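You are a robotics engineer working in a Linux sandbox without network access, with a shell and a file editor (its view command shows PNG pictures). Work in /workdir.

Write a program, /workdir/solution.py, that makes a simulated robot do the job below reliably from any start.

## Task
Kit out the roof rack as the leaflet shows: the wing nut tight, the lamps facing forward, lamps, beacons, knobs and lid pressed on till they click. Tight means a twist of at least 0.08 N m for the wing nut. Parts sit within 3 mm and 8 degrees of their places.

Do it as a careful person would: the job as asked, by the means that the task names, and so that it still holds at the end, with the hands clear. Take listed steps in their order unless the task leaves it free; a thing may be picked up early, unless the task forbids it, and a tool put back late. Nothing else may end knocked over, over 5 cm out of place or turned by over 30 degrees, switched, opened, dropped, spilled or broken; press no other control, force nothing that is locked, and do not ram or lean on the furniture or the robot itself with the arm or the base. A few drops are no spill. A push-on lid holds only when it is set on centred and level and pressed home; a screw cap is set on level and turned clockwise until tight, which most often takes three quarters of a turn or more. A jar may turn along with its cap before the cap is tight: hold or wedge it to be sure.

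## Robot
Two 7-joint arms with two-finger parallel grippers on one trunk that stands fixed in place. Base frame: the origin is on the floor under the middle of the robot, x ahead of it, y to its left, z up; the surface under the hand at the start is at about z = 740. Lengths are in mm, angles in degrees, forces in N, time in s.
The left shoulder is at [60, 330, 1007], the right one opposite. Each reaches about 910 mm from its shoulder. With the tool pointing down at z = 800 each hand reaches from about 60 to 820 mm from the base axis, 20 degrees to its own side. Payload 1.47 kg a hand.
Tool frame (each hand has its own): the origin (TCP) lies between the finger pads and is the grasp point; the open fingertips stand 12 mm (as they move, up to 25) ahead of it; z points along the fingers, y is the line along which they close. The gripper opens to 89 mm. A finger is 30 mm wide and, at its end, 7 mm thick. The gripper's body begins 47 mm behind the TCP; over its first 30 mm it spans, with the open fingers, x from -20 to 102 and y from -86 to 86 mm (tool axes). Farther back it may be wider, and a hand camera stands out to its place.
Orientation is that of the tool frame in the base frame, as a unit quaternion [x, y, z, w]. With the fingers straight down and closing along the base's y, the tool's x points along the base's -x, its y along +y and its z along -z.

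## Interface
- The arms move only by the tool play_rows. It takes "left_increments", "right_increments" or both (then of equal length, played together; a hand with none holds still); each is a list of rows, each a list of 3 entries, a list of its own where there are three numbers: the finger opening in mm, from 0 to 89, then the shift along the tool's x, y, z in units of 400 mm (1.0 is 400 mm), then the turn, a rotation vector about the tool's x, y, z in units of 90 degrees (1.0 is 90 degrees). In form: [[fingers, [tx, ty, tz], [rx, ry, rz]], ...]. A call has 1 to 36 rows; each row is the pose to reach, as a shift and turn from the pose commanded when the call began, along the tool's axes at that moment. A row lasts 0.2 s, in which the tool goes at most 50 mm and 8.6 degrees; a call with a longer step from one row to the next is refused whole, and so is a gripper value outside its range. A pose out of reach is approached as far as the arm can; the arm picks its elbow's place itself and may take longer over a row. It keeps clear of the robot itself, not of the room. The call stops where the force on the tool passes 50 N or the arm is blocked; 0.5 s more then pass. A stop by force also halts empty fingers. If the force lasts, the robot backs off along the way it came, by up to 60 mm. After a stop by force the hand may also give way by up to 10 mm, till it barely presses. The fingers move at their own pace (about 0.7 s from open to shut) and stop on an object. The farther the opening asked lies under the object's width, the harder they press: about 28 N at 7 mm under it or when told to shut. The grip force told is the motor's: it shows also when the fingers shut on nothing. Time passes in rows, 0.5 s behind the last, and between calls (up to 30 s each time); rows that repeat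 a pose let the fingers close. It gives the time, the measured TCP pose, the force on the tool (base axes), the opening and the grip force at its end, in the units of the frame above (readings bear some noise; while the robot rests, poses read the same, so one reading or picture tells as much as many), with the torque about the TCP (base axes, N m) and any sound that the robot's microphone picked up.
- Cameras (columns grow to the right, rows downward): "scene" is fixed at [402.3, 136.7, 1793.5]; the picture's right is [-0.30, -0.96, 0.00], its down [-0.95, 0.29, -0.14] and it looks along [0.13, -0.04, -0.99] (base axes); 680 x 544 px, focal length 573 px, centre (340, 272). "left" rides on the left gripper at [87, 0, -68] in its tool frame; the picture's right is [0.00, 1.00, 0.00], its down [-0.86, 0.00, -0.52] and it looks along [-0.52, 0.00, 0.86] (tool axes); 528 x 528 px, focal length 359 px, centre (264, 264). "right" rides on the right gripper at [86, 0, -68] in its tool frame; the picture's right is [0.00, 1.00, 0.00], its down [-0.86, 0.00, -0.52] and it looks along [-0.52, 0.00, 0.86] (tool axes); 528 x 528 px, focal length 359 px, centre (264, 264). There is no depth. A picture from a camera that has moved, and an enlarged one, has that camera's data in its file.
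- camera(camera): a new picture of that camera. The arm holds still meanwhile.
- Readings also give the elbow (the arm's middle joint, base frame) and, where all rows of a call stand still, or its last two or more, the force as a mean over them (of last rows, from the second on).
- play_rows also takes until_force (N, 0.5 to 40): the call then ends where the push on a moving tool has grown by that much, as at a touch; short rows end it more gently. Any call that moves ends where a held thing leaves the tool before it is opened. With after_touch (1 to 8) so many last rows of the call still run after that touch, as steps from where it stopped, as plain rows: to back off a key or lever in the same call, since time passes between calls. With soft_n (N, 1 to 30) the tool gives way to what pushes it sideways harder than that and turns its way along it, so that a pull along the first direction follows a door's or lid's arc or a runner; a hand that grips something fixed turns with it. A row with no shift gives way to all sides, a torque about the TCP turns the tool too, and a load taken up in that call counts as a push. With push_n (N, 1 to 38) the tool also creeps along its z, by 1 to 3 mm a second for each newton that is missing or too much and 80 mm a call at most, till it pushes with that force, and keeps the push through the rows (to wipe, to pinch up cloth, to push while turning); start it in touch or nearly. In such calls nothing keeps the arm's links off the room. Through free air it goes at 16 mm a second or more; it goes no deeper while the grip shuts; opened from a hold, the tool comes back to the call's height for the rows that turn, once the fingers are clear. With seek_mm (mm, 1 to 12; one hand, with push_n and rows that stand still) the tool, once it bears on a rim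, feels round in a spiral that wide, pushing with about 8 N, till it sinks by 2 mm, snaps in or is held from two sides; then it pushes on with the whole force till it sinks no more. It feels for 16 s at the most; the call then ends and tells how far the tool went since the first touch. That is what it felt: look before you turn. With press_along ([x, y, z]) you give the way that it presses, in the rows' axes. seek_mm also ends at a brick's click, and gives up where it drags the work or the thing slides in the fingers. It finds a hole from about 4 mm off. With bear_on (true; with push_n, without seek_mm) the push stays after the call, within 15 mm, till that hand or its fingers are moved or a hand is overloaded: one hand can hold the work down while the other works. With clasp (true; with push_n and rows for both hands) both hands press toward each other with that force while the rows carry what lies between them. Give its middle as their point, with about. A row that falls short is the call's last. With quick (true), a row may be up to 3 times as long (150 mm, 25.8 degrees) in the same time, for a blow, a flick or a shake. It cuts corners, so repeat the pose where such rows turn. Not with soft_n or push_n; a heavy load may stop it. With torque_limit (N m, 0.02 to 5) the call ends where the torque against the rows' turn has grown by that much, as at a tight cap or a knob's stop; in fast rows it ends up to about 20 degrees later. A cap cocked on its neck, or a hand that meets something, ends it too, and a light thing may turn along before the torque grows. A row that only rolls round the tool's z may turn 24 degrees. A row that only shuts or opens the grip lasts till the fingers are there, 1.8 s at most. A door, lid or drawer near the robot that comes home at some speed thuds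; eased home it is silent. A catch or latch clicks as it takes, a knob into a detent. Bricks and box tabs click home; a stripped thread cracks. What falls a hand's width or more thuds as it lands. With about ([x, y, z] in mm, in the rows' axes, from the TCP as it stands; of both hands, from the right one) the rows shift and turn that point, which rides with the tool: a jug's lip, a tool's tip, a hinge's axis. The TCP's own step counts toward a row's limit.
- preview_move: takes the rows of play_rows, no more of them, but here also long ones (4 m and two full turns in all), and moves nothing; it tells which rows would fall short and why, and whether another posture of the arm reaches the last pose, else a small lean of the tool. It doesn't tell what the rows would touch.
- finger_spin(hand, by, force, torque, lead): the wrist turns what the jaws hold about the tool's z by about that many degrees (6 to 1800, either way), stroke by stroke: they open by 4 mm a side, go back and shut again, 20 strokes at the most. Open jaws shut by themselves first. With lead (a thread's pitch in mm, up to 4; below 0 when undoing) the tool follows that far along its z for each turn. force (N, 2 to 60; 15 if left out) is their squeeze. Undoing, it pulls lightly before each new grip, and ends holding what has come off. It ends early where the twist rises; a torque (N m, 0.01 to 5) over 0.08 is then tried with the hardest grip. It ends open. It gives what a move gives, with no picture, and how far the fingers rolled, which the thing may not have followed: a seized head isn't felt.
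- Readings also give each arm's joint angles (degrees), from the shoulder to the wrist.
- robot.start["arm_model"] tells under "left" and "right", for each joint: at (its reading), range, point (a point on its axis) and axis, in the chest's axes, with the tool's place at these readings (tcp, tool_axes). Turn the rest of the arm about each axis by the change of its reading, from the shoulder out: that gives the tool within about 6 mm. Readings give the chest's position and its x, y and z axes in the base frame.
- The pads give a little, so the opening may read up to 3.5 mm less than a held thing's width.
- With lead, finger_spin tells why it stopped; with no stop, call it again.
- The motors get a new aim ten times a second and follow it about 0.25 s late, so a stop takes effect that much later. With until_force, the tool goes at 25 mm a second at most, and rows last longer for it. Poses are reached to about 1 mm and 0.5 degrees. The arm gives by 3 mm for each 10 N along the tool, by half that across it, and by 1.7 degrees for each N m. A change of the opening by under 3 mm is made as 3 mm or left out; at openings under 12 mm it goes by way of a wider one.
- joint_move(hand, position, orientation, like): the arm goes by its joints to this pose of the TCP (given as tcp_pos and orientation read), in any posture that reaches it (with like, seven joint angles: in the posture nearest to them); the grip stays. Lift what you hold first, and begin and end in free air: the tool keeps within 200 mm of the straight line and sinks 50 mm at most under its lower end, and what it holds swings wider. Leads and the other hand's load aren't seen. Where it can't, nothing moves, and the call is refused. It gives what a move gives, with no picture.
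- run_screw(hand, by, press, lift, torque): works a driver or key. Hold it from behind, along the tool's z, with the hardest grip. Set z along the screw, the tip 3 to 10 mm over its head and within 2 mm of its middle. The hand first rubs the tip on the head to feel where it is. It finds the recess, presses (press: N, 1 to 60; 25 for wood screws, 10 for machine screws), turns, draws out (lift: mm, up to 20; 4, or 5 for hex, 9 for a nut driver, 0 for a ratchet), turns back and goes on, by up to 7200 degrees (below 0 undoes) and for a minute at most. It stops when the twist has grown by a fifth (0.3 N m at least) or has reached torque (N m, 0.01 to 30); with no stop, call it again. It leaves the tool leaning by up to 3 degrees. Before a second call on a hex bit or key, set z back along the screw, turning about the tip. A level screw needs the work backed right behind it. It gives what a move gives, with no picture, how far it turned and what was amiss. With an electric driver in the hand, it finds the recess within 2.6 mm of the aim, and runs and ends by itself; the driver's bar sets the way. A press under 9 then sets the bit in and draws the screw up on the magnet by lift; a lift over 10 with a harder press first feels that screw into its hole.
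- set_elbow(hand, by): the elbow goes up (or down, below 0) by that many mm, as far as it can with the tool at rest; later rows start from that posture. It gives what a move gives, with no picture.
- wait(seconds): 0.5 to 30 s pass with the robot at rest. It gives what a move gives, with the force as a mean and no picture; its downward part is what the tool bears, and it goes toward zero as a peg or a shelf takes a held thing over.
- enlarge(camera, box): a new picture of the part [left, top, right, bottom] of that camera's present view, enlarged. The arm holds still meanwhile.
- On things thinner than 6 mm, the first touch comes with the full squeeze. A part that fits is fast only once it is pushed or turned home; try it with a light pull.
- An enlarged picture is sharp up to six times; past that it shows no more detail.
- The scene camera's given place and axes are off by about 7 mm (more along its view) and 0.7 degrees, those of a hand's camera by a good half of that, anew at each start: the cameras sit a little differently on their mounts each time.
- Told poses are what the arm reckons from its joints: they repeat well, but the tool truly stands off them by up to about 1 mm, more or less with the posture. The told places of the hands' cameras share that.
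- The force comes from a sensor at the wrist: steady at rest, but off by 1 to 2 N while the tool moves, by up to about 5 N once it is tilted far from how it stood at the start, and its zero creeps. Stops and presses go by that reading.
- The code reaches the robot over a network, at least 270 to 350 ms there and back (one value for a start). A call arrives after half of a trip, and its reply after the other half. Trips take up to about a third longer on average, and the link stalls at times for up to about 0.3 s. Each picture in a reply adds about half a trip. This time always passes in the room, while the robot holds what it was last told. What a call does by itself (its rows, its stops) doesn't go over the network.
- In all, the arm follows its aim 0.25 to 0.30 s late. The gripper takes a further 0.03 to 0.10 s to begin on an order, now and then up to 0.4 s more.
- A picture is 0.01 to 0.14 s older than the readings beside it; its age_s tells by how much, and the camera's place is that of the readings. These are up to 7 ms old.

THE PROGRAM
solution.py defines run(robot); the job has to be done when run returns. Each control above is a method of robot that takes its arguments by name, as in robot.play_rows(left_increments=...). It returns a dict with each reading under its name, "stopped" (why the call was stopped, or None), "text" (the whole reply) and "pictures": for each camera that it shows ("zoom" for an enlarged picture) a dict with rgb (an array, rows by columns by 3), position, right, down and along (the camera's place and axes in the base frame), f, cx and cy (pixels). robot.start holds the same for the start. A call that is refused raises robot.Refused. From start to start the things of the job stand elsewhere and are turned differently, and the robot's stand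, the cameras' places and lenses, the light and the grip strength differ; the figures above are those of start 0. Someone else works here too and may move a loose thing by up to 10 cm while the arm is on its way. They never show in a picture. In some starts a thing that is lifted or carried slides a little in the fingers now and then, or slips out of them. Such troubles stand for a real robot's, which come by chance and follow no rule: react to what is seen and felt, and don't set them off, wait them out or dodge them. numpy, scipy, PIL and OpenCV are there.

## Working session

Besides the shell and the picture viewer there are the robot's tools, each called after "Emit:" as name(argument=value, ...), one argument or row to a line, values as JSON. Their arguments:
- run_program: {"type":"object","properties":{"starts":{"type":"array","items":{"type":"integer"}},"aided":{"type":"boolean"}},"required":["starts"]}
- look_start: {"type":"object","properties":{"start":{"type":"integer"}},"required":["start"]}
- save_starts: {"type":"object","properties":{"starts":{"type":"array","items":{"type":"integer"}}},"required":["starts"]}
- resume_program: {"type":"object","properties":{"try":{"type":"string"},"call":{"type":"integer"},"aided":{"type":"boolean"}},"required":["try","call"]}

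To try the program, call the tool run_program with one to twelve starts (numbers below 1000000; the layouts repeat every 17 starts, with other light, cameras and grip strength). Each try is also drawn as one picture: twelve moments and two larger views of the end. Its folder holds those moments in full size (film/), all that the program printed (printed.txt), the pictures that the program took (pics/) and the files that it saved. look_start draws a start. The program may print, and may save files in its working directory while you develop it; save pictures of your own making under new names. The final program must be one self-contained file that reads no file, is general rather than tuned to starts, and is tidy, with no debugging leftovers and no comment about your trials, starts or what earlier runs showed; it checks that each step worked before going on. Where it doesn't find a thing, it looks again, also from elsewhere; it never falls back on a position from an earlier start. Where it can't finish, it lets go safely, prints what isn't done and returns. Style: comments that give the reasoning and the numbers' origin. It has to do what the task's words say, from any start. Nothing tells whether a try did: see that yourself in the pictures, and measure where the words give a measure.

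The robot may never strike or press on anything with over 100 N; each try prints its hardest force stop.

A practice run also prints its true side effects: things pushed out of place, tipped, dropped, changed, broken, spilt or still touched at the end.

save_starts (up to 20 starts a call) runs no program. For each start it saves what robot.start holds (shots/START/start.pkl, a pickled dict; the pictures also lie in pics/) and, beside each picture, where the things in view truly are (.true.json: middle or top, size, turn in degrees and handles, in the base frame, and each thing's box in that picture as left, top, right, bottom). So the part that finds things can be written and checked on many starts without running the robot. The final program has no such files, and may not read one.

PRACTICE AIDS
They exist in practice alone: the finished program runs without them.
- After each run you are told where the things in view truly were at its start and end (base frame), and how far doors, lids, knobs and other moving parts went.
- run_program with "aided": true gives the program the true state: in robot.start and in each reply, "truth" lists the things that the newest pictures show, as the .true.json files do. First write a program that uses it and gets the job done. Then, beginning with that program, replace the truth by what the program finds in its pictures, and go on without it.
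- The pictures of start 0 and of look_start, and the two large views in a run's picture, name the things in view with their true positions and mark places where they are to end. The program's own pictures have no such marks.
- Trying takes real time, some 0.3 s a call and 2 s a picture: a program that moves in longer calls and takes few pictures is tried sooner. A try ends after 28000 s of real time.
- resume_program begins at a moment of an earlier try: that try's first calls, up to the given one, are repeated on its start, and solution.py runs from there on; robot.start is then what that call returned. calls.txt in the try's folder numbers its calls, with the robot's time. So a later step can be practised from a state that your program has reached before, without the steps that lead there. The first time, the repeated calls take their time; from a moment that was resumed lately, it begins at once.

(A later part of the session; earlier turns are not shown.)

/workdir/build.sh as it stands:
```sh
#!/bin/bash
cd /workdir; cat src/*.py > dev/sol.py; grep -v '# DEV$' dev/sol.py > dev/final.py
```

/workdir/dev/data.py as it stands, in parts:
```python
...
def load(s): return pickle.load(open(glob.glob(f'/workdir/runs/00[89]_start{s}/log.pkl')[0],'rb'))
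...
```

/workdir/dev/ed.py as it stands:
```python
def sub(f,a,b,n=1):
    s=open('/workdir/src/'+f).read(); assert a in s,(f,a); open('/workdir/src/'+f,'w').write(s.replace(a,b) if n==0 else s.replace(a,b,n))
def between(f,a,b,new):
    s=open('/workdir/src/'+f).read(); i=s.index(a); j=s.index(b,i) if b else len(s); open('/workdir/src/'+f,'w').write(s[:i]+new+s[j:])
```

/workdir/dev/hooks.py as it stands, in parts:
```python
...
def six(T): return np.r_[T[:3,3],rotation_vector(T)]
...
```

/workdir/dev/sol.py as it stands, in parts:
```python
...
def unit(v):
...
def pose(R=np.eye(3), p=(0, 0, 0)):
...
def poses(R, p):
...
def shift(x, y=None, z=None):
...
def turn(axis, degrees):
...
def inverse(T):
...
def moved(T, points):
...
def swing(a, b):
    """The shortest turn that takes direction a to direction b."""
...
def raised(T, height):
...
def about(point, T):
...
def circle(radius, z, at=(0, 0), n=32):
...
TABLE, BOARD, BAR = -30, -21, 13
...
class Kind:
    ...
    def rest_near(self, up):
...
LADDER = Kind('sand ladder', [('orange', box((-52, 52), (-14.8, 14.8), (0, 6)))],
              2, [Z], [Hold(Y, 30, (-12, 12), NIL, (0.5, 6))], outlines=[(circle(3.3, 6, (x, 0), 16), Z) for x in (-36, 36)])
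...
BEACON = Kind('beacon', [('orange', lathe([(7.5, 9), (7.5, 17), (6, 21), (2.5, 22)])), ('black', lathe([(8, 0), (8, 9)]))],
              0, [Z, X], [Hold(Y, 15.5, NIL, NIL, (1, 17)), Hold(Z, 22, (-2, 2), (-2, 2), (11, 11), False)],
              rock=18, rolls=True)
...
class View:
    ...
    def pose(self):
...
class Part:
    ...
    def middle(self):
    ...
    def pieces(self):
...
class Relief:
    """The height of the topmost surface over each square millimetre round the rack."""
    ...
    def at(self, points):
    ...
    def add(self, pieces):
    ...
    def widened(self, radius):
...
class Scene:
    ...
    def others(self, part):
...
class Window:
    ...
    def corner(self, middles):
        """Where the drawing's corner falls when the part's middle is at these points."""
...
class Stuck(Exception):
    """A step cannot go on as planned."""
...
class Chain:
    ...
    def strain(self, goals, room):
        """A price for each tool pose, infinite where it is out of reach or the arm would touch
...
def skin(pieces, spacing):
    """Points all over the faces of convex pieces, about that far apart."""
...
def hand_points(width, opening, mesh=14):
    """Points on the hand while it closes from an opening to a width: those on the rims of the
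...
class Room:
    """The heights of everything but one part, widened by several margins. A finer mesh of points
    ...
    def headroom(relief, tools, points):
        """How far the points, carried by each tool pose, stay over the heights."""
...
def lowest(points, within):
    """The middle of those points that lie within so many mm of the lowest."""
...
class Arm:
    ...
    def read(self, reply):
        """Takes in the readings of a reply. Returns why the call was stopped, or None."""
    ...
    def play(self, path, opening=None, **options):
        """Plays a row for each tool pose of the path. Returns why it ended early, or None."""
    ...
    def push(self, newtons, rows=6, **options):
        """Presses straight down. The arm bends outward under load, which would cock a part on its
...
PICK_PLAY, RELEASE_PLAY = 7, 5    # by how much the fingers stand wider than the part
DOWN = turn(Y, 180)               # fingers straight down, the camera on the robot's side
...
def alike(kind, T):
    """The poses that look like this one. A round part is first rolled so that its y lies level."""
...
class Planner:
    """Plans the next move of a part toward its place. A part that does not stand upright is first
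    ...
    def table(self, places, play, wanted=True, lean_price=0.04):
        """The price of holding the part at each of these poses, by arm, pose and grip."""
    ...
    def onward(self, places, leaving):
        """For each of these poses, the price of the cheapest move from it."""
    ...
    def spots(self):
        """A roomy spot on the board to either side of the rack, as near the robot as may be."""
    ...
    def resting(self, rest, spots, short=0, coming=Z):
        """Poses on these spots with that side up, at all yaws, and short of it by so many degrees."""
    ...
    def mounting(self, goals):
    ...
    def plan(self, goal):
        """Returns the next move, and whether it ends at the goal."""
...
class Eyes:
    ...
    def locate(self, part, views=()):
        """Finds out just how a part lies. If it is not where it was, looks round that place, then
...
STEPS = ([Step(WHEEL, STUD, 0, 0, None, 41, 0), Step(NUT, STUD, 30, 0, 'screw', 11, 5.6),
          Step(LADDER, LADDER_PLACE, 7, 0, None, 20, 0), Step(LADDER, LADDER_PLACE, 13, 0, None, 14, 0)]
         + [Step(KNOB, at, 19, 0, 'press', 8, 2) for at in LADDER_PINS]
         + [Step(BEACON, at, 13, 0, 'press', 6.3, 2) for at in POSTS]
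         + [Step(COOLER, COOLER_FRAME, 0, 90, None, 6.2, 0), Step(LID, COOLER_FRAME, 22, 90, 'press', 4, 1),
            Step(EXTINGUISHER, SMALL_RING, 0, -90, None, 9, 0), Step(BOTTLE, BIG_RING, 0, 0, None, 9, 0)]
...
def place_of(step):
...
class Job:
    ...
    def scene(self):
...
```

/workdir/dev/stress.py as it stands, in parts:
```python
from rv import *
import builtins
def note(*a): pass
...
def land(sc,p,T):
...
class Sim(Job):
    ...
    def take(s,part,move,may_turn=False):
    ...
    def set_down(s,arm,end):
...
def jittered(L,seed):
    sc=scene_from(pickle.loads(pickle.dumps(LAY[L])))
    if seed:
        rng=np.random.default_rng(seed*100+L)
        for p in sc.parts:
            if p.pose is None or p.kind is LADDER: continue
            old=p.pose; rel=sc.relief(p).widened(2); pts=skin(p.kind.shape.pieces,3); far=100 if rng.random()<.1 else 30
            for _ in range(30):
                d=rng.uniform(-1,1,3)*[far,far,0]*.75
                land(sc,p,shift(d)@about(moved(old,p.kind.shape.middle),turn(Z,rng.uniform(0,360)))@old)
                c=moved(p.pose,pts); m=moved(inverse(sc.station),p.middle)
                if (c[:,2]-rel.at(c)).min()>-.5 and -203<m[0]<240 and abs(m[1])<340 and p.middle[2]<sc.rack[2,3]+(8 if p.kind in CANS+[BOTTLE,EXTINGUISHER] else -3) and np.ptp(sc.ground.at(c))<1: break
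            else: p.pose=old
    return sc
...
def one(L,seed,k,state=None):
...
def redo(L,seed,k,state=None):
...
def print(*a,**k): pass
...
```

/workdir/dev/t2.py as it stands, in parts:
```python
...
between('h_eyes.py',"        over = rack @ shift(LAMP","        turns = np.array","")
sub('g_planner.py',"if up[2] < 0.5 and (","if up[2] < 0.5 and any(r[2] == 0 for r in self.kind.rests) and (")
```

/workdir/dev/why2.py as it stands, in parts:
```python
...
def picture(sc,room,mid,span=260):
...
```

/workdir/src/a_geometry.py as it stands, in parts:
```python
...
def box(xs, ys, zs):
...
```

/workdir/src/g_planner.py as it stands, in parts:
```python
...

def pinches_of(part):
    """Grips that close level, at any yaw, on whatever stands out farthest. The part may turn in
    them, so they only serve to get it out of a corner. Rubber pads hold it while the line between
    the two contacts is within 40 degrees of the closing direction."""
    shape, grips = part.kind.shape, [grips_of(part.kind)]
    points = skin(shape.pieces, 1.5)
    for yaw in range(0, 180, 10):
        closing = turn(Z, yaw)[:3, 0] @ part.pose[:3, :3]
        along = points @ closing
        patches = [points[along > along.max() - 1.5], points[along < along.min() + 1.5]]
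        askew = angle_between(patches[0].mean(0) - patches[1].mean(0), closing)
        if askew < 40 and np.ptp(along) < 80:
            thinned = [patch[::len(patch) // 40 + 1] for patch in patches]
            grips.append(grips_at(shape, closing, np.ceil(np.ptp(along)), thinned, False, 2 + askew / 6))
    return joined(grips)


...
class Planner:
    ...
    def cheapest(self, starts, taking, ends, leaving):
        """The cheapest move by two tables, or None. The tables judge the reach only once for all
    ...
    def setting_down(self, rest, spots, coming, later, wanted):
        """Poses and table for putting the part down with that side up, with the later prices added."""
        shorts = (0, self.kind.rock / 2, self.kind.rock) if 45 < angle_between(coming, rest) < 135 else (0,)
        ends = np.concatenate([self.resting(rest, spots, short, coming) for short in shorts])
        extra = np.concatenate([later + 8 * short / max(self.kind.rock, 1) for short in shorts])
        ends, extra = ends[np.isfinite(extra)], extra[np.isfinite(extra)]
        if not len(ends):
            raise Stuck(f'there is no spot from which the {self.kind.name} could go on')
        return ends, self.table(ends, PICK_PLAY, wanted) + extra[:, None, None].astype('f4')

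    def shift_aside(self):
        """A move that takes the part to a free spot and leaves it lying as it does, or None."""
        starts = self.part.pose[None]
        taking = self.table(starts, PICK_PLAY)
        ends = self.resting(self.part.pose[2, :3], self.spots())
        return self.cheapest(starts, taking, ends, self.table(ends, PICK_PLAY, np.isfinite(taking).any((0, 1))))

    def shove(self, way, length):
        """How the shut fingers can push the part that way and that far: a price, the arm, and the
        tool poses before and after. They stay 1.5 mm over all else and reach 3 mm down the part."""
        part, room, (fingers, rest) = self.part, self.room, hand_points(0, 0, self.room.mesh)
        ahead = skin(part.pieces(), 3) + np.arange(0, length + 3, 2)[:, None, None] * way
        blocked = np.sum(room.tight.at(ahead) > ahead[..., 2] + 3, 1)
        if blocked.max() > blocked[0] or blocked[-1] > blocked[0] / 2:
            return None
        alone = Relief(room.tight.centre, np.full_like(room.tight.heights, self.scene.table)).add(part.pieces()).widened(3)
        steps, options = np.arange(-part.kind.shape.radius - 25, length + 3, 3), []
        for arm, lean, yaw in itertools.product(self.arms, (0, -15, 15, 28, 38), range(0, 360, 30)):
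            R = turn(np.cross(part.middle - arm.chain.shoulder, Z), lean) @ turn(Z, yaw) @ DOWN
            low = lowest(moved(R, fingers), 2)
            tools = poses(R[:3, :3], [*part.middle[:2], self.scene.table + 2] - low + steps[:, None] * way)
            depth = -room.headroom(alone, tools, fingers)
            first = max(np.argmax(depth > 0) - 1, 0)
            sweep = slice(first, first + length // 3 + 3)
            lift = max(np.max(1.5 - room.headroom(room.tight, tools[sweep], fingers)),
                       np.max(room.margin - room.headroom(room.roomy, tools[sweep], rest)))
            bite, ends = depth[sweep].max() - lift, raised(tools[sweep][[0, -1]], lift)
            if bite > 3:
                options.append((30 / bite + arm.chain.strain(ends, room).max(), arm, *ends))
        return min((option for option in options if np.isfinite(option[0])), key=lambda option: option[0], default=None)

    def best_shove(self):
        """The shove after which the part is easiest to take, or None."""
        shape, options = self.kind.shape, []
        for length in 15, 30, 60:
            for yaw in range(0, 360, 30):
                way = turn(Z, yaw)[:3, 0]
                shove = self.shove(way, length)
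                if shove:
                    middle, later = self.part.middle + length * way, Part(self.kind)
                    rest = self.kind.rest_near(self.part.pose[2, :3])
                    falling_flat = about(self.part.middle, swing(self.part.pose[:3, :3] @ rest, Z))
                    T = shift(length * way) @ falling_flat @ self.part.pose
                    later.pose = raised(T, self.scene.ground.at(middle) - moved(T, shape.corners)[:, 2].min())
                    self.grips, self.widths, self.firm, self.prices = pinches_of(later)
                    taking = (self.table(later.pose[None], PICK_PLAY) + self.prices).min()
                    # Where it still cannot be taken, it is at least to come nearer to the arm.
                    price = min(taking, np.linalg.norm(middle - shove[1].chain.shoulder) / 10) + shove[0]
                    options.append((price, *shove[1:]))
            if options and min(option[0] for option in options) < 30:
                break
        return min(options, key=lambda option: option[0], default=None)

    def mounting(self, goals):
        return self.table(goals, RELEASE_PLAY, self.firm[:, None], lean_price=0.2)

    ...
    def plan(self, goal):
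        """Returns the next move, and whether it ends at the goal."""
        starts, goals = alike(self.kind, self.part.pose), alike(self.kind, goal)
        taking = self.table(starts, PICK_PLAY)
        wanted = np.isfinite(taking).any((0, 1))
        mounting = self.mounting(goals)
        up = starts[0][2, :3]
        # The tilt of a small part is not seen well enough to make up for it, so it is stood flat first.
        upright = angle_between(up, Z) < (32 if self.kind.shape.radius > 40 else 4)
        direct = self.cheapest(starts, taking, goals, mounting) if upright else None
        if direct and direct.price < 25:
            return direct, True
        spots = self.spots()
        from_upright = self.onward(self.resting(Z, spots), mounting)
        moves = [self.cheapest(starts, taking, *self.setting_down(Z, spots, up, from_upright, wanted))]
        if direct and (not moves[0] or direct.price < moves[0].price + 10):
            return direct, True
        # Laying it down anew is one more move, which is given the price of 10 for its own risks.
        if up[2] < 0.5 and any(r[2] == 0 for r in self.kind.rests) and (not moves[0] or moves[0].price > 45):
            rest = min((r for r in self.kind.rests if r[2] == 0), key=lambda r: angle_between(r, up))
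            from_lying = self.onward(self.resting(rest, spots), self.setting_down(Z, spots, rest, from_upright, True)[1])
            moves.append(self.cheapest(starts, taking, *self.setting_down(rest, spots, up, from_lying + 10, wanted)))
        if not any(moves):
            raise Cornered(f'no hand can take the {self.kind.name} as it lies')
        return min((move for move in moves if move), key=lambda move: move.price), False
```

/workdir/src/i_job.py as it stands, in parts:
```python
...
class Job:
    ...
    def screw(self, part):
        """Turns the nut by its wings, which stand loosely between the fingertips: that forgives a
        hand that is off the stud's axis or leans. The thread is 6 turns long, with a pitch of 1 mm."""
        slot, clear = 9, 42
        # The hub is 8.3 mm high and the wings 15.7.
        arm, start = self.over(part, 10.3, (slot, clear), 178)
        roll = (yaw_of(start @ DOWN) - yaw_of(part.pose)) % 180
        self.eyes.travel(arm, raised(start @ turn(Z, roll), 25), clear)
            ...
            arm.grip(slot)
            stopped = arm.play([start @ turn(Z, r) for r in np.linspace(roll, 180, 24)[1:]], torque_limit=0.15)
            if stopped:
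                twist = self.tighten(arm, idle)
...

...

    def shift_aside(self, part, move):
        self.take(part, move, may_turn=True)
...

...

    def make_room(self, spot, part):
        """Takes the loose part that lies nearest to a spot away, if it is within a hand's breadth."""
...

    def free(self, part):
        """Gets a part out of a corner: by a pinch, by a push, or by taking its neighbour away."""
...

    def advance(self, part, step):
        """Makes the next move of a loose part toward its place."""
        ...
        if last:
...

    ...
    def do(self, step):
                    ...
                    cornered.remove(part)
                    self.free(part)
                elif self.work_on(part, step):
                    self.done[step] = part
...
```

```bash
cd /workdir/dev; export OMP_NUM_THREADS=1 OPENBLAS_NUM_THREADS=1; python - <<'E'
s=open('stress.py').read()
s=s.replace("from rv import *\n","import pickle,time\nexec(open('/workdir/dev/sol.py').read()); exec(open('/workdir/dev/hooks.py').read())\n")
open('stress.py','w').write(s)
E
grep -hE '^(FAIL|odd|==)' /tmp/s1.txt /tmp/s2.txt | cut -c1-260
cat > t5.py <<'E'
from stress import *
from builtins import print
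job=one(13,0,3); sc=job.scene; p=[q for q in sc.parts if q.kind is LADDER and q.step is None][0]; goal=sc.rack@place_of(STEPS[3])
pl=Planner(sc,job.arms,p); m,_=pl.plan(goal); land(sc,p,m.end)
pl=Planner(sc,job.arms,p); starts,goals=alike(p.kind,p.pose),alike(p.kind,goal)
tk=pl.table(starts,PICK_PLAY); mo=pl.mounting(goals); tot=tk.min(1)+pl.prices+mo.min(1); print(np.isfinite(tk).sum((1,2,3)),np.isfinite(mo).sum((1,2,3)),np.isfinite(tot).sum((1,2)),tot.min())
for a,g,j,k in np.argwhere(np.isfinite(mo))[:12]: print(a,g,j,k,six(goals[g]@pl.grips[j,k]),mo[a,g,j,k],pl.prices[j,k],tk[a,:,j,k])
print(pl.onward(pl.resting(Z,pl.spots()),mo))
print([(q.kind.name,moved(inverse(sc.rack),q.middle).round().tolist()) for q in sc.others(p) if np.linalg.norm(q.middle-goal[:3,3])<130])
E
python t5.py
```

```text
FAIL 13 0 3 sand ladder [547. 245.]t3 [ l 37 w30 3>0 up0] [ l 38 w30 0>0 up0] [ l 38 w30 0>0 up0] [ l 38 w30 0>0 up0] [ l 38 w30 0>0 up0] [ l 38 w30 0>0 up0] [ l 38 w30 0>0 up0] [ l 38 w30 0>0 up0] [ l 38 w30 0>0 up0] [ l 38 w30 0>0 up0] [ l 38 w30 0>0 up0] [ 
odd  13 0 5 knob [546. 282.]t90 [knob l 18 w16 0>0 lay0] [ r 30 w14 60>5 up25] [ r 8 w14 0>0 ] 8s
== 13 0 moves 56 89 s
== 15 0 moves 28 50 s
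FAIL 4 1 7 beacon [870.  12.]t90  76s
odd  11 0 1 wing nut [728. 166.]t85 [shove l [ 18. -10.] lay25] [ l 51 w32 5>5 lay0] [ l 29 w32 55>13 up22] [ l 9 w14 0>0 ] 16s
odd  11 0 7 beacon [811. 317.]t102 [shove l [-18. -10.] lay12] [beacon l 20 w25 43>43 lay0] [ l 28 w16 5>67 up18] [ l 9 w16 5>5 ] 20s
== 11 0 moves 34 108 s
== 16 0 moves 32 74 s
== 0 1 moves 29 46 s
[36  0] [ 2 18] [2 0] 28.271343299320765
0 0 143 39 [673.94 -81.5  809.82 179.83   0.     7.85] 14.183808 10.642857142857142 [3.44 3.44]
0 1 1 39 [673.94 -81.5  809.82 179.83  -0.     7.85] 14.183808 10.642857142857142 [3.44 3.44]
1 0 72 3 [ 667.    -81.5   809.12 -180.     -0.      0.  ] 5.2856345 5.333333333333333 [inf inf]
1 0 72 12 [ 662.    -81.5   809.12 -180.     -0.      0.  ] 5.2856345 6.928571428571428 [inf inf]
1 0 72 21 [ 672.    -81.5   809.12 -180.     -0.      0.  ] 5.2856345 6.928571428571428 [inf inf]
1 0 72 30 [ 658.    -81.5   809.12 -180.     -0.      0.  ] 5.2856345 9.257575757575758 [inf inf]
1 0 72 39 [ 676.    -81.5   809.12 -180.     -0.      0.  ] 5.2856345 9.257575757575758 [inf inf]
1 0 72 48 [ 655.    -81.5   809.12 -180.     -0.      0.  ] 5.2856345 11.481481481481481 [inf inf]
1 0 72 57 [ 679.    -81.5   809.12 -180.     -0.      0.  ] 5.2856345 11.481481481481481 [inf inf]
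1 0 73 30 [ 660.06  -81.5   809.82 -179.83   -0.      7.85] 7.258084 10.642857142857142 [inf inf]
1 0 143 39 [673.94 -81.5  809.82 179.83   0.     7.85] 7.2446775 10.642857142857142 [inf inf]
1 1 0 3 [667.   -81.5  809.12 180.    -0.     0.  ] 5.2856345 5.333333333333333 [inf inf]
[28.27 28.27 28.27 28.27 28.27 28.27 28.27 28.27 28.27 28.27 28.27 28.27 12.9  12.9  12.9  12.9  12.9  12.9  12.9  12.9  12.9  12.9  12.9  12.9 ]
[('wheel', [58.0, 27.0, 15.0]), ('sand ladder', [53.0, -52.0, 10.0]), ('wing nut', [58.0, 27.0, 38.0])]
```

```bash
cd /workdir/src; export OMP_NUM_THREADS=1 OPENBLAS_NUM_THREADS=1; cp -r /workdir/src /workdir/dev/src_036; cat > /tmp/e1.py <<'E'
import sys; sys.path.insert(0,'/workdir/dev')
from ed import *
f='g_planner.py'
sub(f,'''def pinches_of(part):
    """Grips that close level, at any yaw, on whatever stands out farthest. The part may turn in
    them, so they only serve to get it out of a corner. Rubber pads hold it while the line between
    the two contacts is within 40 degrees of the closing direction."""''','''def pinches_of(part, slants=(0, 20, -20)):
    """Grips that close nearly level, at any yaw, on whatever stands out farthest. The part may turn
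    in them, so they only serve to get it out of a corner. Rubber pads hold it while the line between
    the two contacts is within 40 degrees of the closing direction."""''')
sub(f,'''    for yaw in range(0, 180, 10):
        closing = turn(Z, yaw)[:3, 0] @ part.pose[:3, :3]''','''    for yaw, slant in itertools.product(range(0, 180, 10), slants):
        closing = (turn(Z, yaw) @ turn(Y, slant))[:3, 0] @ part.pose[:3, :3]''')
sub(f,"False, 2 + askew / 6))","False, 2 + (askew + abs(slant)) / 6))")
sub(f,"self.grips, self.widths, self.firm, self.prices = pinches_of(later)","self.grips, self.widths, self.firm, self.prices = pinches_of(later, (0,))")
E
python /tmp/e1.py; cd ..; ./build.sh; cd dev; cat > t6.py <<'E'
from stress import *
from builtins import print
for L,st,k in (11,pickle.load(open('/workdir/runs/036_start130/cp_486.pkl','rb'))['scene'],7),(4,pickle.load(open('/tmp/case_4_1_7.pkl','rb')),7):
    job=one(L,0,k,st); sc=job.scene; p=[q for q in sc.parts if q.kind is BEACON and q.step is None][0]
    t0=time.time(); pl=Planner(sc,job.arms,p,True); print(len(pl.grips),time.time()-t0); m=pl.shift_aside(); print(p.middle,m and (m.price,m.width,six(m.start@m.grip)),time.time()-t0)
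E
python t6.py
```

```text
8064 2.0232772827148438
[808.69 317.6  747.01] None 3.2511136531829834
8064 1.9505527019500732
[869.85  11.83 747.6 ] None 2.860964298248291
```

```bash
cd /workdir/dev; export OMP_NUM_THREADS=1 OPENBLAS_NUM_THREADS=1; cat > t7.py <<'E'
from stress import *
from builtins import print
import why2
ims=[]
for L,st,k in (11,pickle.load(open('/workdir/runs/036_start130/cp_486.pkl','rb'))['scene'],7),(4,pickle.load(open('/tmp/case_4_1_7.pkl','rb')),7):
    job=one(L,0,k,st); sc=job.scene; p=[q for q in sc.parts if q.kind is BEACON and q.step is None][0]
    print(p.middle,p.pose[:3,2]); room=Room(sc,p,6); arm=job.arms[0]
    im=why2.picture(sc,room,p.middle); g=lambda q:(int(260-(q[1]-p.middle[1])),int(260-(q[0]-p.middle[0])))
    for q in moved(p.pose,p.kind.shape.corners): cv2.circle(im,g(q),1,(0,0,255),-1)
    ims.append(im)
    # which tool directions are feasible for shut fingers standing 14 mm beyond the part
    fingers,rest=hand_points(0,0,6); away=unit((p.middle-arm.chain.shoulder)*[1,1,0])
    for lean in 0,10,20,30,40,50,60:
        row=[]
        for side in -45,-30,-15,0,15,30,45:
            Rs=np.array([turn(away,side)@turn(np.cross(away,Z),lean)@turn(Z,yaw)@DOWN for yaw in range(0,360,30)])
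            T=np.array([shift([*(p.middle+10*away)[:2],sc.table+2]-lowest(moved(R,fingers),2))@R for R in Rs])
            st_=np.isfinite(arm.chain.strain(T,room)); ok=room.headroom(room.roomy,T,rest)>room.margin; f=room.headroom(room.tight,T,fingers)>0
            row.append(f'{st_.sum():2d}/{ok.sum():2d}/{f.sum():2d}={(st_&ok&f).sum():2d}')
        print(lean,' '.join(row))
cv2.imwrite('/workdir/view/a.png',np.hstack(ims))
E
python t7.py
```

```text
[808.69 317.6  747.01] [-0.99 -0.12 -0.05]
0  0/ 0/ 2= 0  0/ 2/ 2= 0  0/ 0/ 2= 0  0/ 0/ 4= 0  0/ 0/ 6= 0  0/ 0/ 0= 0  0/ 0/ 0= 0
10  0/ 0/ 4= 0  3/ 9/ 2= 0  1/ 0/ 0= 0  0/ 0/ 8= 0  0/ 0/ 6= 0  0/ 0/ 0= 0  0/ 0/ 0= 0
20  0/ 0/ 4= 0 11/11/ 2= 2 11/ 0/ 4= 0 11/ 0/ 8= 0  8/ 0/ 4= 0  4/ 0/ 0= 0  0/ 0/ 0= 0
30  9/ 2/ 4= 0 10/12/ 4= 3 11/ 4/ 4= 1 11/ 0/ 8= 0 10/ 0/ 4= 0 11/ 0/ 0= 0 10/ 0/ 0= 0
40 11/ 6/ 4= 1 11/ 9/ 6= 4 11/10/ 6= 5 11/ 4/ 6= 4 10/ 0/ 4= 0 11/ 0/ 0= 0 11/ 0/ 0= 0
50 11/ 0/ 6= 0  9/ 9/ 6= 4  0/ 9/ 6= 0  0/ 3/ 6= 0  0/ 2/ 4= 0  8/ 0/ 0= 0 11/ 0/ 0= 0
60  0/ 0/ 6= 0  0/ 0/ 6= 0  0/ 2/ 6= 0  0/ 3/ 6= 0  0/ 2/ 4= 0  0/ 0/ 0= 0  0/ 0/ 0= 0
[869.85  11.83 747.6 ] [0.98 0.19 0.  ]
0  0/ 0/ 2= 0  0/ 0/ 0= 0  0/ 0/ 0= 0  0/ 0/ 0= 0  0/ 0/ 0= 0  0/ 1/ 0= 0  0/ 1/ 0= 0
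10  0/ 0/ 0= 0  0/ 0/ 0= 0  0/ 1/ 0= 0  0/ 0/ 0= 0  0/ 0/ 0= 0  0/ 6/ 0= 0  0/ 2/ 0= 0
20  0/ 0/ 0= 0  0/ 1/ 0= 0  0/ 1/ 0= 0  0/ 4/ 0= 0  0/ 6/ 0= 0  0/ 5/ 0= 0  0/ 0/ 0= 0
30  0/ 1/ 0= 0  0/ 2/ 0= 0  0/ 5/ 0= 0  0/ 6/ 0= 0  0/ 5/ 0= 0  0/ 2/ 0= 0  0/ 0/ 0= 0
40  0/ 0/ 0= 0  0/ 1/ 0= 0  0/ 0/ 0= 0  0/ 1/ 0= 0  0/ 0/ 0= 0  0/ 0/ 0= 0  0/ 0/ 0= 0
50  0/ 0/ 0= 0  0/ 0/ 0= 0  0/ 0/ 0= 0  0/ 0/ 0= 0  0/ 0/ 0= 0  0/ 0/ 0= 0  0/ 0/ 2= 0
60  0/ 0/ 0= 0  0/ 0/ 0= 0  0/ 0/ 0= 0  0/ 0/ 0= 0  0/ 0/ 0= 0  0/ 0/ 6= 0  0/ 0/ 6= 0
```

View /workdir/view/a.png

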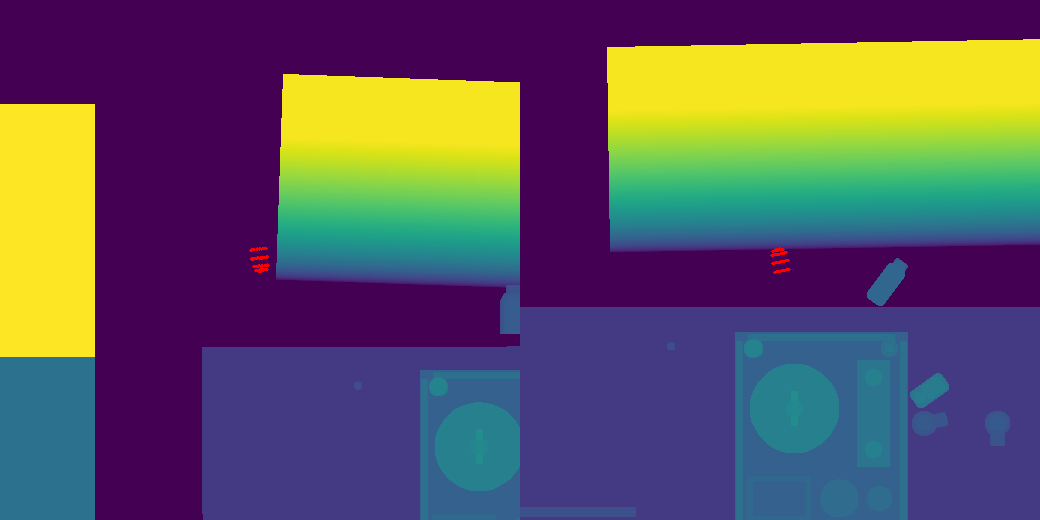

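```bash
cd /workdir/src; export OMP_NUM_THREADS=1 OPENBLAS_NUM_THREADS=1; cp ../dev/src_036/g_planner.py .; cat > /tmp/e1.py <<'E'
import sys; sys.path.insert(0,'/workdir/dev')
from ed import *
f='g_planner.py'
between(f,"    def spots(self):","    def resting(",'''    @functools.cached_property
    def space(self):
        """How far each point is from the nearest thing that stands higher than the board."""
        relief = self.scene.relief(self.part)
        flat = relief.heights < self.scene.station[2, 3] + BOARD + 1
        return Relief(relief.centre, cv2.distanceTransform(flat.astype('u1'), cv2.DIST_L2, 5))

    def spots(self):
        """Free spots on the board: a roomy one to either side of the rack, and on each side the
        one that both arms reach best, where a part can change hands. None is where the part lies."""
        spots = []
        for pull, side in itertools.product((0.1, 1), (1, -1)):
            grid = moved(self.scene.station, box(np.arange(-145, 135, 5), side * np.arange(100, 280, 5), [BOARD]))
            space, best = self.space.at(grid), (520, 100 * side) if pull < 1 else (420, 0)
            merit = np.minimum(space, 75) - pull * np.linalg.norm(grid[:, :2] - best, axis=1)
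            spot = grid[(merit - 1000 * (space < min(self.kind.shape.radius + 14, 50))).argmax()]
            if pull < 1 or all(np.linalg.norm(spot - other) > 30 for other in spots):
                spots.append(spot)
        return spots

    def footing(self, places):
        """A price for laying the part at these poses: infinite where it would come within 4 mm of
        something, and rising as it has less room to topple."""
        clear = self.room.headroom(self.room.loose, places, skin(self.kind.shape.pieces, 4)) > -1
        return np.where(clear, (55 - self.space.at(moved(places, self.kind.shape.middle))).clip(0) / 3, np.inf)

''')
E
grep -n "^def moved" -A8 a_geometry.py; grep -n "^def raised" -A6 a_geometry.py; grep -n "^def poses" -A8 a_geometry.py
```

```text
65:def moved(T, points):
66-    return points @ T[:3, :3].T + T[:3, 3]
67-
68-
69-def rotation_vector(T):
70-    return Rotation.from_matrix(T[..., :3, :3]).as_rotvec(degrees=True)
71-
72-
73-def angle_between(a, b):
94:def raised(T, height):
95-    return shift(0, 0, height) @ T
96-
97-
98-def about(point, T):
99-    return shift(point) @ T @ shift(-np.asarray(point))
100-
42:def poses(R, p):
43-    T = np.tile(np.eye(4), (len(p), 1, 1))
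44-    T[:, :3, :3], T[:, :3, 3] = R, p
45-    return T
46-
47-
48-def shift(x, y=None, z=None):
49-    return pose(p=x if y is None else (x, y, z))
50-
```

```bash
cd /workdir/src; export OMP_NUM_THREADS=1 OPENBLAS_NUM_THREADS=1; cat > /tmp/e1.py <<'E'
import sys; sys.path.insert(0,'/workdir/dev')
from ed import *
f='g_planner.py'
between(f,"    def spots(self):","    def resting(",'''    @functools.cached_property
    def space(self):
        """How far each point is from the nearest thing that stands higher than the board."""
        relief = self.scene.relief(self.part)
        flat = relief.heights < self.scene.station[2, 3] + BOARD + 1
        return Relief(relief.centre, cv2.distanceTransform(flat.astype('u1'), cv2.DIST_L2, 5))

    def spots(self):
        """Free spots on the board: a roomy one to either side of the rack, and on each side the
        one that both arms reach best, where a part can change hands."""
        spots = []
        for pull, side in itertools.product((0.1, 1), (1, -1)):
            grid = moved(self.scene.station, box(np.arange(-145, 135, 5), side * np.arange(100, 280, 5), [BOARD]))
            space, handy = self.space.at(grid), (520, 100 * side) if pull < 1 else (420, 0)
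            merit = np.minimum(space, 75) - pull * np.linalg.norm(grid[:, :2] - handy, axis=1)
            spot = grid[(merit - 1000 * (space < min(self.kind.shape.radius + 14, 50))).argmax()]
            if all(np.linalg.norm(spot - other) > 30 for other in spots):
                spots.append(spot)
        return spots

    def footing(self, places):
        """A price for putting the part down at these poses: infinite where it would come within
        4 mm of something, and rising as it has less room to topple."""
        clear = self.room.headroom(self.room.loose, places, skin(self.kind.shape.pieces, 4)) > -1
        middles = places[:, :3] @ [*self.kind.shape.middle, 1]
        return np.where(clear, (45 - self.space.at(middles)).clip(0) / 3, np.inf).astype('f4')

''')
sub(f,'''        extra = np.concatenate([later + 8 * short / max(self.kind.rock, 1) for short in shorts])
''','''        extra = np.concatenate([later + 8 * short / max(self.kind.rock, 1) for short in shorts]) + self.footing(ends)
''')
sub(f,'''        return self.cheapest(starts, taking, ends, self.table(ends, PICK_PLAY, np.isfinite(taking).any((0, 1))))
''','''        leaving = self.table(ends, PICK_PLAY, np.isfinite(taking).any((0, 1))) + self.footing(ends)[:, None, None]
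        return self.cheapest(starts, taking, ends, leaving)
''')
between(f,"    def shove(self, way, length):","    def mounting(",'''    def pushers(self):
        """The arms and tool poses that put the shut fingertips 2 mm over the table at the part. The
        hand leans away from the shoulder and to either side; poses far out of reach are left out."""
        middle, fingers, pushers = self.part.middle, hand_points(0, 0, self.room.mesh)[0], []
        for arm in self.arms:
            away = unit((middle - arm.chain.shoulder) * [1, 1, 0])
            turns = [turn(away, side) @ turn(np.cross(away, Z), lean) @ turn(Z, yaw) @ DOWN
                     for side in (0, -22, 22) for lean in (0, -15, 15, 28, 38) for yaw in range(0, 360, 30)]
            tools = np.array([shift([*middle[:2], self.scene.table + 2] - lowest(moved(R, fingers), 2)) @ R for R in turns])
            pushers += [(arm, tool) for tool in tools[np.isfinite(arm.chain.strain(shift(-25 * away) @ tools, self.room))]]
        return pushers

    def shove(self, pushers, way, length):
        """How the shut fingers can push the part that way and that far: a price, the arm, and the
        tool poses before and after. They stay 1.5 mm over all else and reach 3 mm down the part."""
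        part, room, (fingers, rest) = self.part, self.room, hand_points(0, 0, self.room.mesh)
        ahead = skin(part.pieces(), 3) + np.arange(0, length + 3, 2)[:, None, None] * way
        blocked = np.sum(room.tight.at(ahead) > ahead[..., 2] + 3, 1)
        if blocked.max() > blocked[0] or blocked[-1] > blocked[0] / 2:
            return None
        alone = Relief(room.tight.centre, np.full_like(room.tight.heights, self.scene.table)).add(part.pieces()).widened(3)
        steps, options = np.arange(-part.kind.shape.radius - 25, length + 3, 3), []
        for arm, tool in pushers:
            tools = poses(tool[:3, :3], tool[:3, 3] + steps[:, None] * way)
            depth = -room.headroom(alone, tools, fingers)
            first = max(np.argmax(depth > 0) - 1, 0)
            sweep = slice(first, first + length // 3 + 3)
            lift = max(np.max(1.5 - room.headroom(room.tight, tools[sweep], fingers)),
                       np.max(room.margin - room.headroom(room.roomy, tools[sweep], rest)))
            bite = depth[sweep].max() - lift
            if bite > 3:
                options.append([30 / bite + 10 * abs(tool[2, 2] + 1), arm, *raised(tools[sweep][[0, -1]], lift)])
        for arm in self.arms:
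            own = [option for option in options if option[1] is arm]
            strains = arm.chain.strain(np.concatenate([option[2:] for option in own]), room) if own else []
            for option, strain in zip(own, np.reshape(strains, (-1, 2))):
                option[0] += strain.max()
        return min((option for option in options if np.isfinite(option[0])), key=lambda option: option[0], default=None)

    def best_shove(self):
        """The shove after which the part is easiest to take, or None."""
        shape, pushers, options = self.kind.shape, self.pushers(), []
        for length in 15, 30, 60:
            for yaw in range(0, 360, 30):
                way = turn(Z, yaw)[:3, 0]
                shove = self.shove(pushers, way, length)
                if shove:
                    middle, later = self.part.middle + length * way, Part(self.kind)
                    rest = self.kind.rest_near(self.part.pose[2, :3])
                    falling_flat = about(self.part.middle, swing(self.part.pose[:3, :3] @ rest, Z))
                    T = shift(length * way) @ falling_flat @ self.part.pose
                    later.pose = raised(T, self.scene.ground.at(middle) - moved(T, shape.corners)[:, 2].min())
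                    self.grips, self.widths, self.firm, self.prices = pinches_of(later)
                    price = (self.table(later.pose[None], PICK_PLAY) + self.prices).min()
                    # Where it still cannot be taken, it is at least to come nearer to the arm.
                    shoulder = shove[1].chain.shoulder
                    if way @ unit(middle - shoulder) < -0.3:
                        price = min(price, np.linalg.norm(middle - shoulder) / 10)
                    # Things that are pushed away from the robot may roll out of reach.
                    options.append((price + shove[0] + 8 * max(way[0], 0), *shove[1:]))
            if options and min(option[0] for option in options) < 30:
                break
        return min((option for option in options if np.isfinite(option[0])), key=lambda option: option[0], default=None)

''')
sub(f,'''        spots = self.spots()
        from_upright''','''        # A part that stands flat gains nothing by being set down where it is.
        spots = [spot for spot in self.spots() if up[2] < 0.999 or np.linalg.norm((spot - self.part.middle)[:2]) > 20]
        from_upright''')
E
python /tmp/e1.py; cd ..; ./build.sh; cd dev; cat > t6.py <<'E'
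from stress import *
redo(11,0,7,pickle.load(open('/workdir/runs/036_start130/cp_486.pkl','rb'))['scene'])
redo(13,0,3,pickle.load(open('/workdir/runs/036_start132/cp_280.pkl','rb'))['scene'])
redo(13,0,3); redo(11,0,7); redo(11,0,1); redo(13,0,5)
E
python t6.py
```

```text
ok   11 0 7 beacon [shove l [-21.   0.] lay3] [beacon l 14 w25 14>14 lay0] [ r 29 w16 60>21 up9] [ l 9 w16 5>5 ] 30s
ok   13 0 3 sand ladder [ l 18 w30 1>0 up0] [ r 10 w30 0>0 ] 1s
ok   13 0 3 sand ladder [ l 21 w30 3>0 up0] [ r 13 w30 0>0 ] 1s
ok   11 0 7 beacon [shove l [-21.   0.] lay12] [beacon l 16 w24 31>31 lay0] [ l 28 w16 65>16 up9] [ l 9 w16 5>5 ] 26s
ok   11 0 1 wing nut [shove l [ 10. -18.] lay25] [wing nut l 13 w32 10>10 lay0] [ l 29 w32 10>58 up22] [ l 9 w14 0>0 ] 18s
ok   13 0 5 knob [knob l 18 w16 0>0 lay0] [ r 30 w14 60>5 up25] [ r 8 w14 0>0 ] 10s
```

```bash
cd /workdir; for r in runs/035_* runs/036_* runs/028_*; do echo $r; n=$(grep -n " twist" $r/log.txt | head -1 | cut -d: -f1); sed -n "$((n-3)),$((n+0))p" $r/log.txt | sed -E 's/^#[0-9]+ t([0-9]+) r[0-9/]+ +/t\1 /; s/\[[^]]*\] tilt \[[^]]*\]//' | cut -c1-200; grep " twist" $r/log.txt | awk '{printf "%s ",$NF}'; echo; grep "rack again" $r/log.txt | sed -n 3p | cut -c1-120; done
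```

```text
runs/035_start127
t609 . l  gap 8.4 0.1 F [0.1 0.4 0. ] M [-0.09, 0.02, 0.0]  
t612 . l  gap 9.1 2.1 F [-0.4  0.1 -0.1] M [-0.13, 0.05, 0.05] stopped in row 6 (left hand): the torque grew by the amount asked 
t613 . l  gap 9.4 2.8 F [ 0.3  0.1 -0.2] M [-0.08, 0.08, 0.08]  
t613 twist 0.07
0.07 0.1 0.17 0.19 0.2 
#280 t631 r843/77 rack again [ 0.19  0.1  -0.2  -0.05  0.27 -0.04] [0.74, 0.74, 0.74]
runs/035_start128
t442 . r  gap 8.7 0.0 F [ 0.4 -0.1  0.2] M [0.02, 0.0, 0.01]  
t446 . r  gap 10.6 7.3 F [ 0.5 -0.5  0. ] M [0.02, 0.02, 0.22] stopped in row 14 (right hand): the torque grew by the amount asked 
t447 . r  gap 11.0 8.3 F [ 2.  -1.6  0. ] M [-0.03, -0.02, 0.26]  
t447 twist 0.25
0.25 0.25 
#205 t461 r637/60 rack again [ 0.94 -0.63  0.23 -0.02  0.37 -0.56] [0.71, 0.71, 0.71]
runs/035_start129
t503 . l  gap 9.2 0.0 F [-0.1 -0.2  0.1] M [-0.03, -0.07, 0.0]  
t506 . l  gap 11.2 5.1 F [ 1.  -1.1 -0.3] M [0.0, -0.01, 0.13] stopped in row 10 (left hand): the torque grew by the amount asked 
t508 . l  gap 12.1 6.1 F [-0.1 -0.6  0. ] M [0.01, -0.05, 0.18]  
t508 twist 0.19
0.19 0.19 
#225 t523 r724/70 rack again [-0.23 -0.01  0.48 -0.02  0.13  0.04] [0.75, 0.75, 0.75]
runs/035_start140
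t479 . r  gap 9.2 0.2 F [ 0.2  0.4 -0.7] M [-0.09, -0.05, -0.01]  
t483 . r  gap 10.8 4.1 F [-0.4  0.9 -0.4] M [-0.03, 0.02, 0.1] stopped in row 14 (right hand): the torque grew by the amount asked 
t484 . r  gap 11.2 4.5 F [-0.4  0.5 -0.4] M [-0.03, -0.05, 0.13]  
t484 twist 0.14
0.14 0.17 0.32 0.32 
#216 t501 r693/60 rack again [-0.28 -0.03  0.16 -0.11  0.21 -0.02] [0.74, 0.74, 0.74]
runs/036_start130
t650 . l  gap 8.5 0.2 F [ 0.2  0.2 -0.1] M [-0.05, 0.04, -0.01]  
t653 . l  gap 9.5 3.3 F [ 0.6 -0.2 -0.6] M [-0.02, 0.05, 0.08] stopped in row 10 (left hand): the torque grew by the amount asked 
t655 . l  gap 10.0 4.6 F [ 0.3 -0.2 -0.4] M [-0.02, 0.04, 0.12]  
t655 twist 0.13
0.13 0.15 0.19 0.19 
#104 t311 r448/85 rack again [ 0.12  0.09 -0.3   0.08  0.14 -0.  ] [0.78, 0.78, 0.78]
runs/036_start131
t483 . l  gap 8.4 0.3 F [-0.2  0.   0.2] M [0.01, -0.01, 0.02]  
t485 . l  gap 10.8 5.8 F [ 0.5 -1.3  0.1] M [-0.02, -0.03, 0.17] stopped in row 7 (left hand): the torque grew by the amount asked 
t487 . l  gap 11.6 6.0 F [ 0.2 -0.6  0. ] M [0.0, -0.01, 0.21]  
t487 twist 0.19
0.19 0.2 
#220 t501 r745/68 rack again [ 0.02  0.17  0.16  0.11 -0.08 -0.02] [0.73, 0.73, 0.73]
runs/036_start132
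t522 . r  gap 10.1 0.0 F [-0.6  0.   0.1] M [-0.01, -0.08, -0.02]  
t526 . r  gap 10.8 8.1 F [-1.5 -0.7  0.3] M [0.03, -0.12, 0.22] stopped in row 14 (right hand): the torque grew by the amount asked 
t527 . r  gap 11.5 8.5 F [-1.5 -0.6 -0.1] M [0.03, -0.15, 0.24]  
t527 twist 0.26
0.26 0.26 
#238 t541 r790/76 rack again [ 0.14  0.32 -0.09 -0.08  0.05  0.02] [0.75, 0.75, 0.75]
runs/036_start133
t493 . l  gap 8.0 0.0 F [ 0.4  0.  -0.3] M [0.0, -0.03, 0.0]  
t497 . l  gap 10.4 5.7 F [-0.7  0.2 -0.2] M [0.01, 0.02, 0.15] stopped in row 14 (left hand): the torque grew by the amount asked 
t498 . l  gap 11.2 3.9 F [-0.1  0.1 -0.2] M [0.0, 0.03, 0.12]  
t498 twist 0.12
0.12 0.17 0.23 0.22 
#225 t516 r749/69 rack again [-2.59  6.02  0.19 -0.14 -0.11 -7.45] [0.25, 0.28, 0.73]
runs/028_start119
t495 . l  gap 8.8 0.1 F [0.  0.4 0.3] M [-0.02, 0.02, -0.02]  
t497 . l  gap 9.7 2.4 F [-0.2  0.3  0.2] M [-0.02, 0.01, 0.04] stopped in row 6 (left hand): the torque grew by the amount asked 
t499 . l  gap 9.9 2.9 F [-0.1 -0.1 -0.2] M [0.03, 0.03, 0.07]  
t499 twist 0.08
0.08 0.11 0.35 0.22 
runs/028_start122
t651 . l  gap 8.5 0.6 F [-0.4  1.  -0.5] M [-0.05, -0.06, 0.01]  
t654 . l  gap 10.5 5.0 F [-1.2  0.8 -0.3] M [-0.05, -0.04, 0.14] stopped in row 6 (left hand): the torque grew by the amount asked 
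t655 . l  gap 11.2 6.0 F [-0.6  0.4 -0.1] M [-0.05, -0.05, 0.2]  
t655 twist 0.2
0.2 0.2 
runs/028_start123
t624 . r  gap 8.1 0.1 F [-0.1 -0.3  0.2] M [0.09, -0.04, -0.01]  
t630 . r  gap 9.7 2.7 F [-0.5 -0.3  0. ] M [0.02, -0.01, 0.05] stopped in row 21 (right hand): the torque grew by the amount asked 
t631 . r  gap 10.0 3.7 F [-0.2 -0.4  0. ] M [0.04, -0.03, 0.1]  
t631 twist 0.11
0.11 0.13 0.15 0.19 0.2 
runs/028_start126
t450 . r  gap 9.6 0.1 F [0.5 0.1 0.5] M [-0.04, 0.07, -0.01]  
t453 . r  gap 9.9 2.3 F [0.6 0.8 0.2] M [-0.02, 0.08, 0.06] stopped in row 10 (right hand): the torque grew by the amount asked 
t455 . r  gap 10.6 2.6 F [0.3 0.1 0.5] M [-0.04, 0.09, 0.09]  
t455 twist 0.1
0.1 0.14 0.16 0.21 0.21 
```

```bash
cd /workdir/src; export OMP_NUM_THREADS=1 OPENBLAS_NUM_THREADS=1; cat > /tmp/e1.py <<'E'
import sys; sys.path.insert(0,'/workdir/dev')
from ed import *
f='i_job.py'
sub(f,'''            stopped = arm.play([start @ turn(Z, r) for r in np.linspace(roll, 180, 24)[1:]], torque_limit=0.15)
''','''            # The hand runs on for 0.3 s after a stop, and each degree adds 0.025 N m. So a stroke
            # takes all 36 rows of a call and stops early, lest the rack be turned along.
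            stopped = arm.play([start @ turn(Z, r) for r in np.linspace(roll, 180, 37)[1:]], torque_limit=0.09)
''')
E
python /tmp/e1.py; cd ..; ./build.sh; cd dev; python - <<'E'
s=open('stress.py').read()
s=s.replace("and -203<m[0]<240","and min(np.hypot(p.middle[0]-60,abs(p.middle[1])-330),999)<830 and -203<m[0]<240")
open('stress.py','w').write(s)
E
(timeout 570 python stress.py 0,2 1,2 2,2 3,2 4,2 5,2 6,2 7,2 8,2 > /tmp/s1.txt 2>&1 &) ; timeout 570 python stress.py 9,2 10,2 11,2 12,2 13,2 14,2 15,2 16,2 > /tmp/s2.txt 2>&1; cat /tmp/s1.txt /tmp/s2.txt | cut -c1-330
```

```text
== 0 2 moves 28 44 s
odd  1 2 5 knob [737.  81.]t0 [knob l 23 w14 25>25 up0] [ r 9 w14 0>0 ] 5s
odd  1 2 12 red can [ 801. -291.]t0 [red can r 10 w37 15>15 up0] [ l 5 w17 0>0 ] 16s
== 1 2 moves 30 107 s
== 2 2 moves 26 63 s
odd  3 2 1 wing nut [747. -48.]t121 [shove r [-10.  18.] lay0] [wing nut r 22 w32 15>15 lay0] [ r 50 w32 1>30 lay0] [ l 29 w32 5>63 up22] [ l 9 w14 0>0 ] 34s
odd  3 2 18 lamp [743. -88.]t90 [lamp r 16 w22 20>20 lay0] [ l 19 w22 25>65 up0] [ l 3 w16 0>0 ] 28s
== 3 2 moves 33 209 s
FAIL 4 2 5 knob [760.  66.]t0 TROUBLE no room can be made for the knob TROUBLE no room can be made for the knob TROUBLE no room can be made for the knob TROUBLE no room can be made for the knob TROUBLE no room can be made for the knob TROUBLE no room can be made for the knob TROUBLE no room can be made for the knob TROUBLE no ro
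== 9 2 moves 27 57 s
== 10 2 moves 30 91 s
== 11 2 moves 34 245 s
== 12 2 moves 28 83 s
```

```bash
cd /workdir/dev; export OMP_NUM_THREADS=1 OPENBLAS_NUM_THREADS=1; cat /tmp/s1.txt /tmp/s2.txt | grep -v '^==' | tail -3 | cut -c1-100; cat > t7.py <<'E'
from stress import *
from builtins import print
import why2
L,seed,k=map(int,sys.argv[1].split(','))
job=one(L,seed,k); sc=job.scene; ims=[]
for p in [q for q in sc.parts if q.kind is STEPS[k].kind and q.step is None]:
    print(p.middle,moved(inverse(sc.rack),p.middle),p.pose[:3,2]); pl=Planner(sc,job.arms,p,True); room=pl.room
    im=cv2.resize(why2.picture(sc,room,p.middle,100),None,fx=2.5,fy=2.5); g=lambda q:(int(250-2.5*(q[1]-p.middle[1])),int(250-2.5*(q[0]-p.middle[0])))
    for q in moved(p.pose,p.kind.shape.corners): cv2.circle(im,g(q),1,(0,0,255),-1)
    ims.append(im); t0=time.time(); ps=pl.pushers(); print(len(ps),time.time()-t0)
    for yaw in range(0,360,30):
        s=pl.shove(ps,turn(Z,yaw)[:3,0],30); print(yaw,s and (round(s[0],1),s[1].side,six(s[2]).round()),end=' | ')
    print(time.time()-t0)
cv2.imwrite('/workdir/view/a.png',np.hstack(ims))
E
python t7.py 4,2,5
```

```text
odd  3 2 1 wing nut [747. -48.]t121 [shove r [-10.  18.] lay0] [wing nut r 22 w32 15>15 lay0] [ r 50
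odd  3 2 18 lamp [743. -88.]t90 [lamp r 16 w22 20>20 lay0] [ l 19 w22 25>65 up0] [ l 3 w16 0>0 ] 28s
FAIL 4 2 5 knob [760.  66.]t0 TROUBLE no room can be made for the knob TROUBLE no room can be made f
[759.98  66.31 754.65] [ 95.98  95.81 -14.95] [-0.  0.  1.]
170 0.10126590728759766
0 None | 30 None | 60 None | 90 None | 120 None | 150 None | 180 None | 210 None | 240 None | 270 None | 300 None | 330 None | 0.7263627052307129
```

View /workdir/view/a.png

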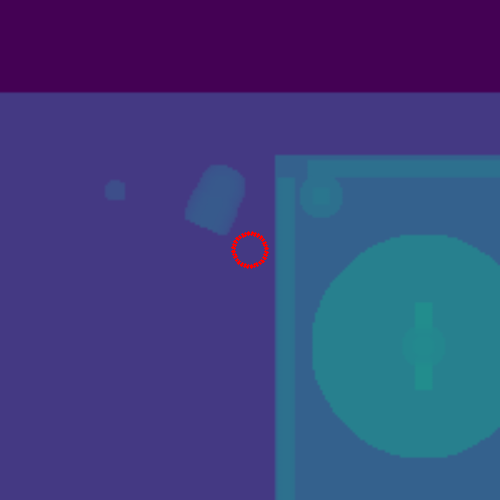

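```bash
cd /workdir/src; export OMP_NUM_THREADS=1 OPENBLAS_NUM_THREADS=1; cat > /tmp/e1.py <<'E'
import sys; sys.path.insert(0,'/workdir/dev')
from ed import *
f='i_job.py'
between(f,"    def shift_aside(self, part, move):","    def shove(",'')
between(f,"    def make_room(","    def advance(",'''    def dislodge(self, part):
        """Gets a part out of a corner, by a pinch or by a push. Returns whether there was a way."""
        planner = Planner(self.scene, self.arms, part, cornered=True)
        move = planner.shift_aside()
        shove = None if move and move.price < 26 else planner.best_shove()
        note('free', part.kind.name, move and (move.price, move.width), shove and shove[0])  # DEV
        if shove and (not move or shove[0] < move.price):
            self.shove(part, *shove[1:])
        elif move:
            self.take(part, move, may_turn=True)
            self.set_down(move.arm, move.end)
        return bool(move or shove)

    def make_room(self, spot, part):
        """Moves the loose part that lies nearest to a spot away, if it is within a hand's breadth."""
        near = [(np.linalg.norm((other.middle - spot)[:2]), other)
                for other in self.scene.others(part) if other.place is None]
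        for distance, other in sorted(near, key=lambda pair: pair[0]):
            if distance < 90:
                self.eyes.locate(other)
                if self.dislodge(other):
                    return
        raise Stuck(f'no room can be made for the {part.kind.name}')

''')
sub(f,'''                    self.free(part)
''','''                    if not self.dislodge(part):
                        self.make_room(part.middle, part)
''')
E
python /tmp/e1.py; cd ..; ./build.sh; cd dev; python stress.py 4,2,5 | cut -c1-300;  (timeout 500 python stress.py 5,2 6,2 7,2 8,2 4,3 0,3 1,3 > /tmp/s1.txt 2>&1 &) ; timeout 500 python stress.py 13,2 14,2 15,2 16,2 13,3 12,3 8,3 > /tmp/s2.txt 2>&1; cat /tmp/s1.txt /tmp/s2.txt | cut -c1-330
```

```text
ok   4 2 5 knob [shove l [-18.  10.] lay0] [shove l [-36.   0.] up0] [ l 29 w14 0>0 up0] [ r 14 w14 10>10 ] 20s
== 5 2 moves 34 167 s
odd  6 2 10 extinguisher [749. -62.]t90 [extinguisher r 19 w46 19>19 lay0] [ l 23 w15 65>25 up0] [ l 6 w15 0>0 ] 145s
== 6 2 moves 32 246 s
== 7 2 moves 29 63 s
== 13 2 moves 33 95 s
odd  14 2 1 wing nut [759. 112.]t121 [wing nut l 14 w32 11>11 lay0] [ l 48 w32 1>30 lay0] [ l 27 w32 5>63 up22] [ l 9 w14 0>0 ] 19s
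== 14 2 moves 36 168 s
== 15 2 moves 28 69 s
== 16 2 moves 28 58 s
```

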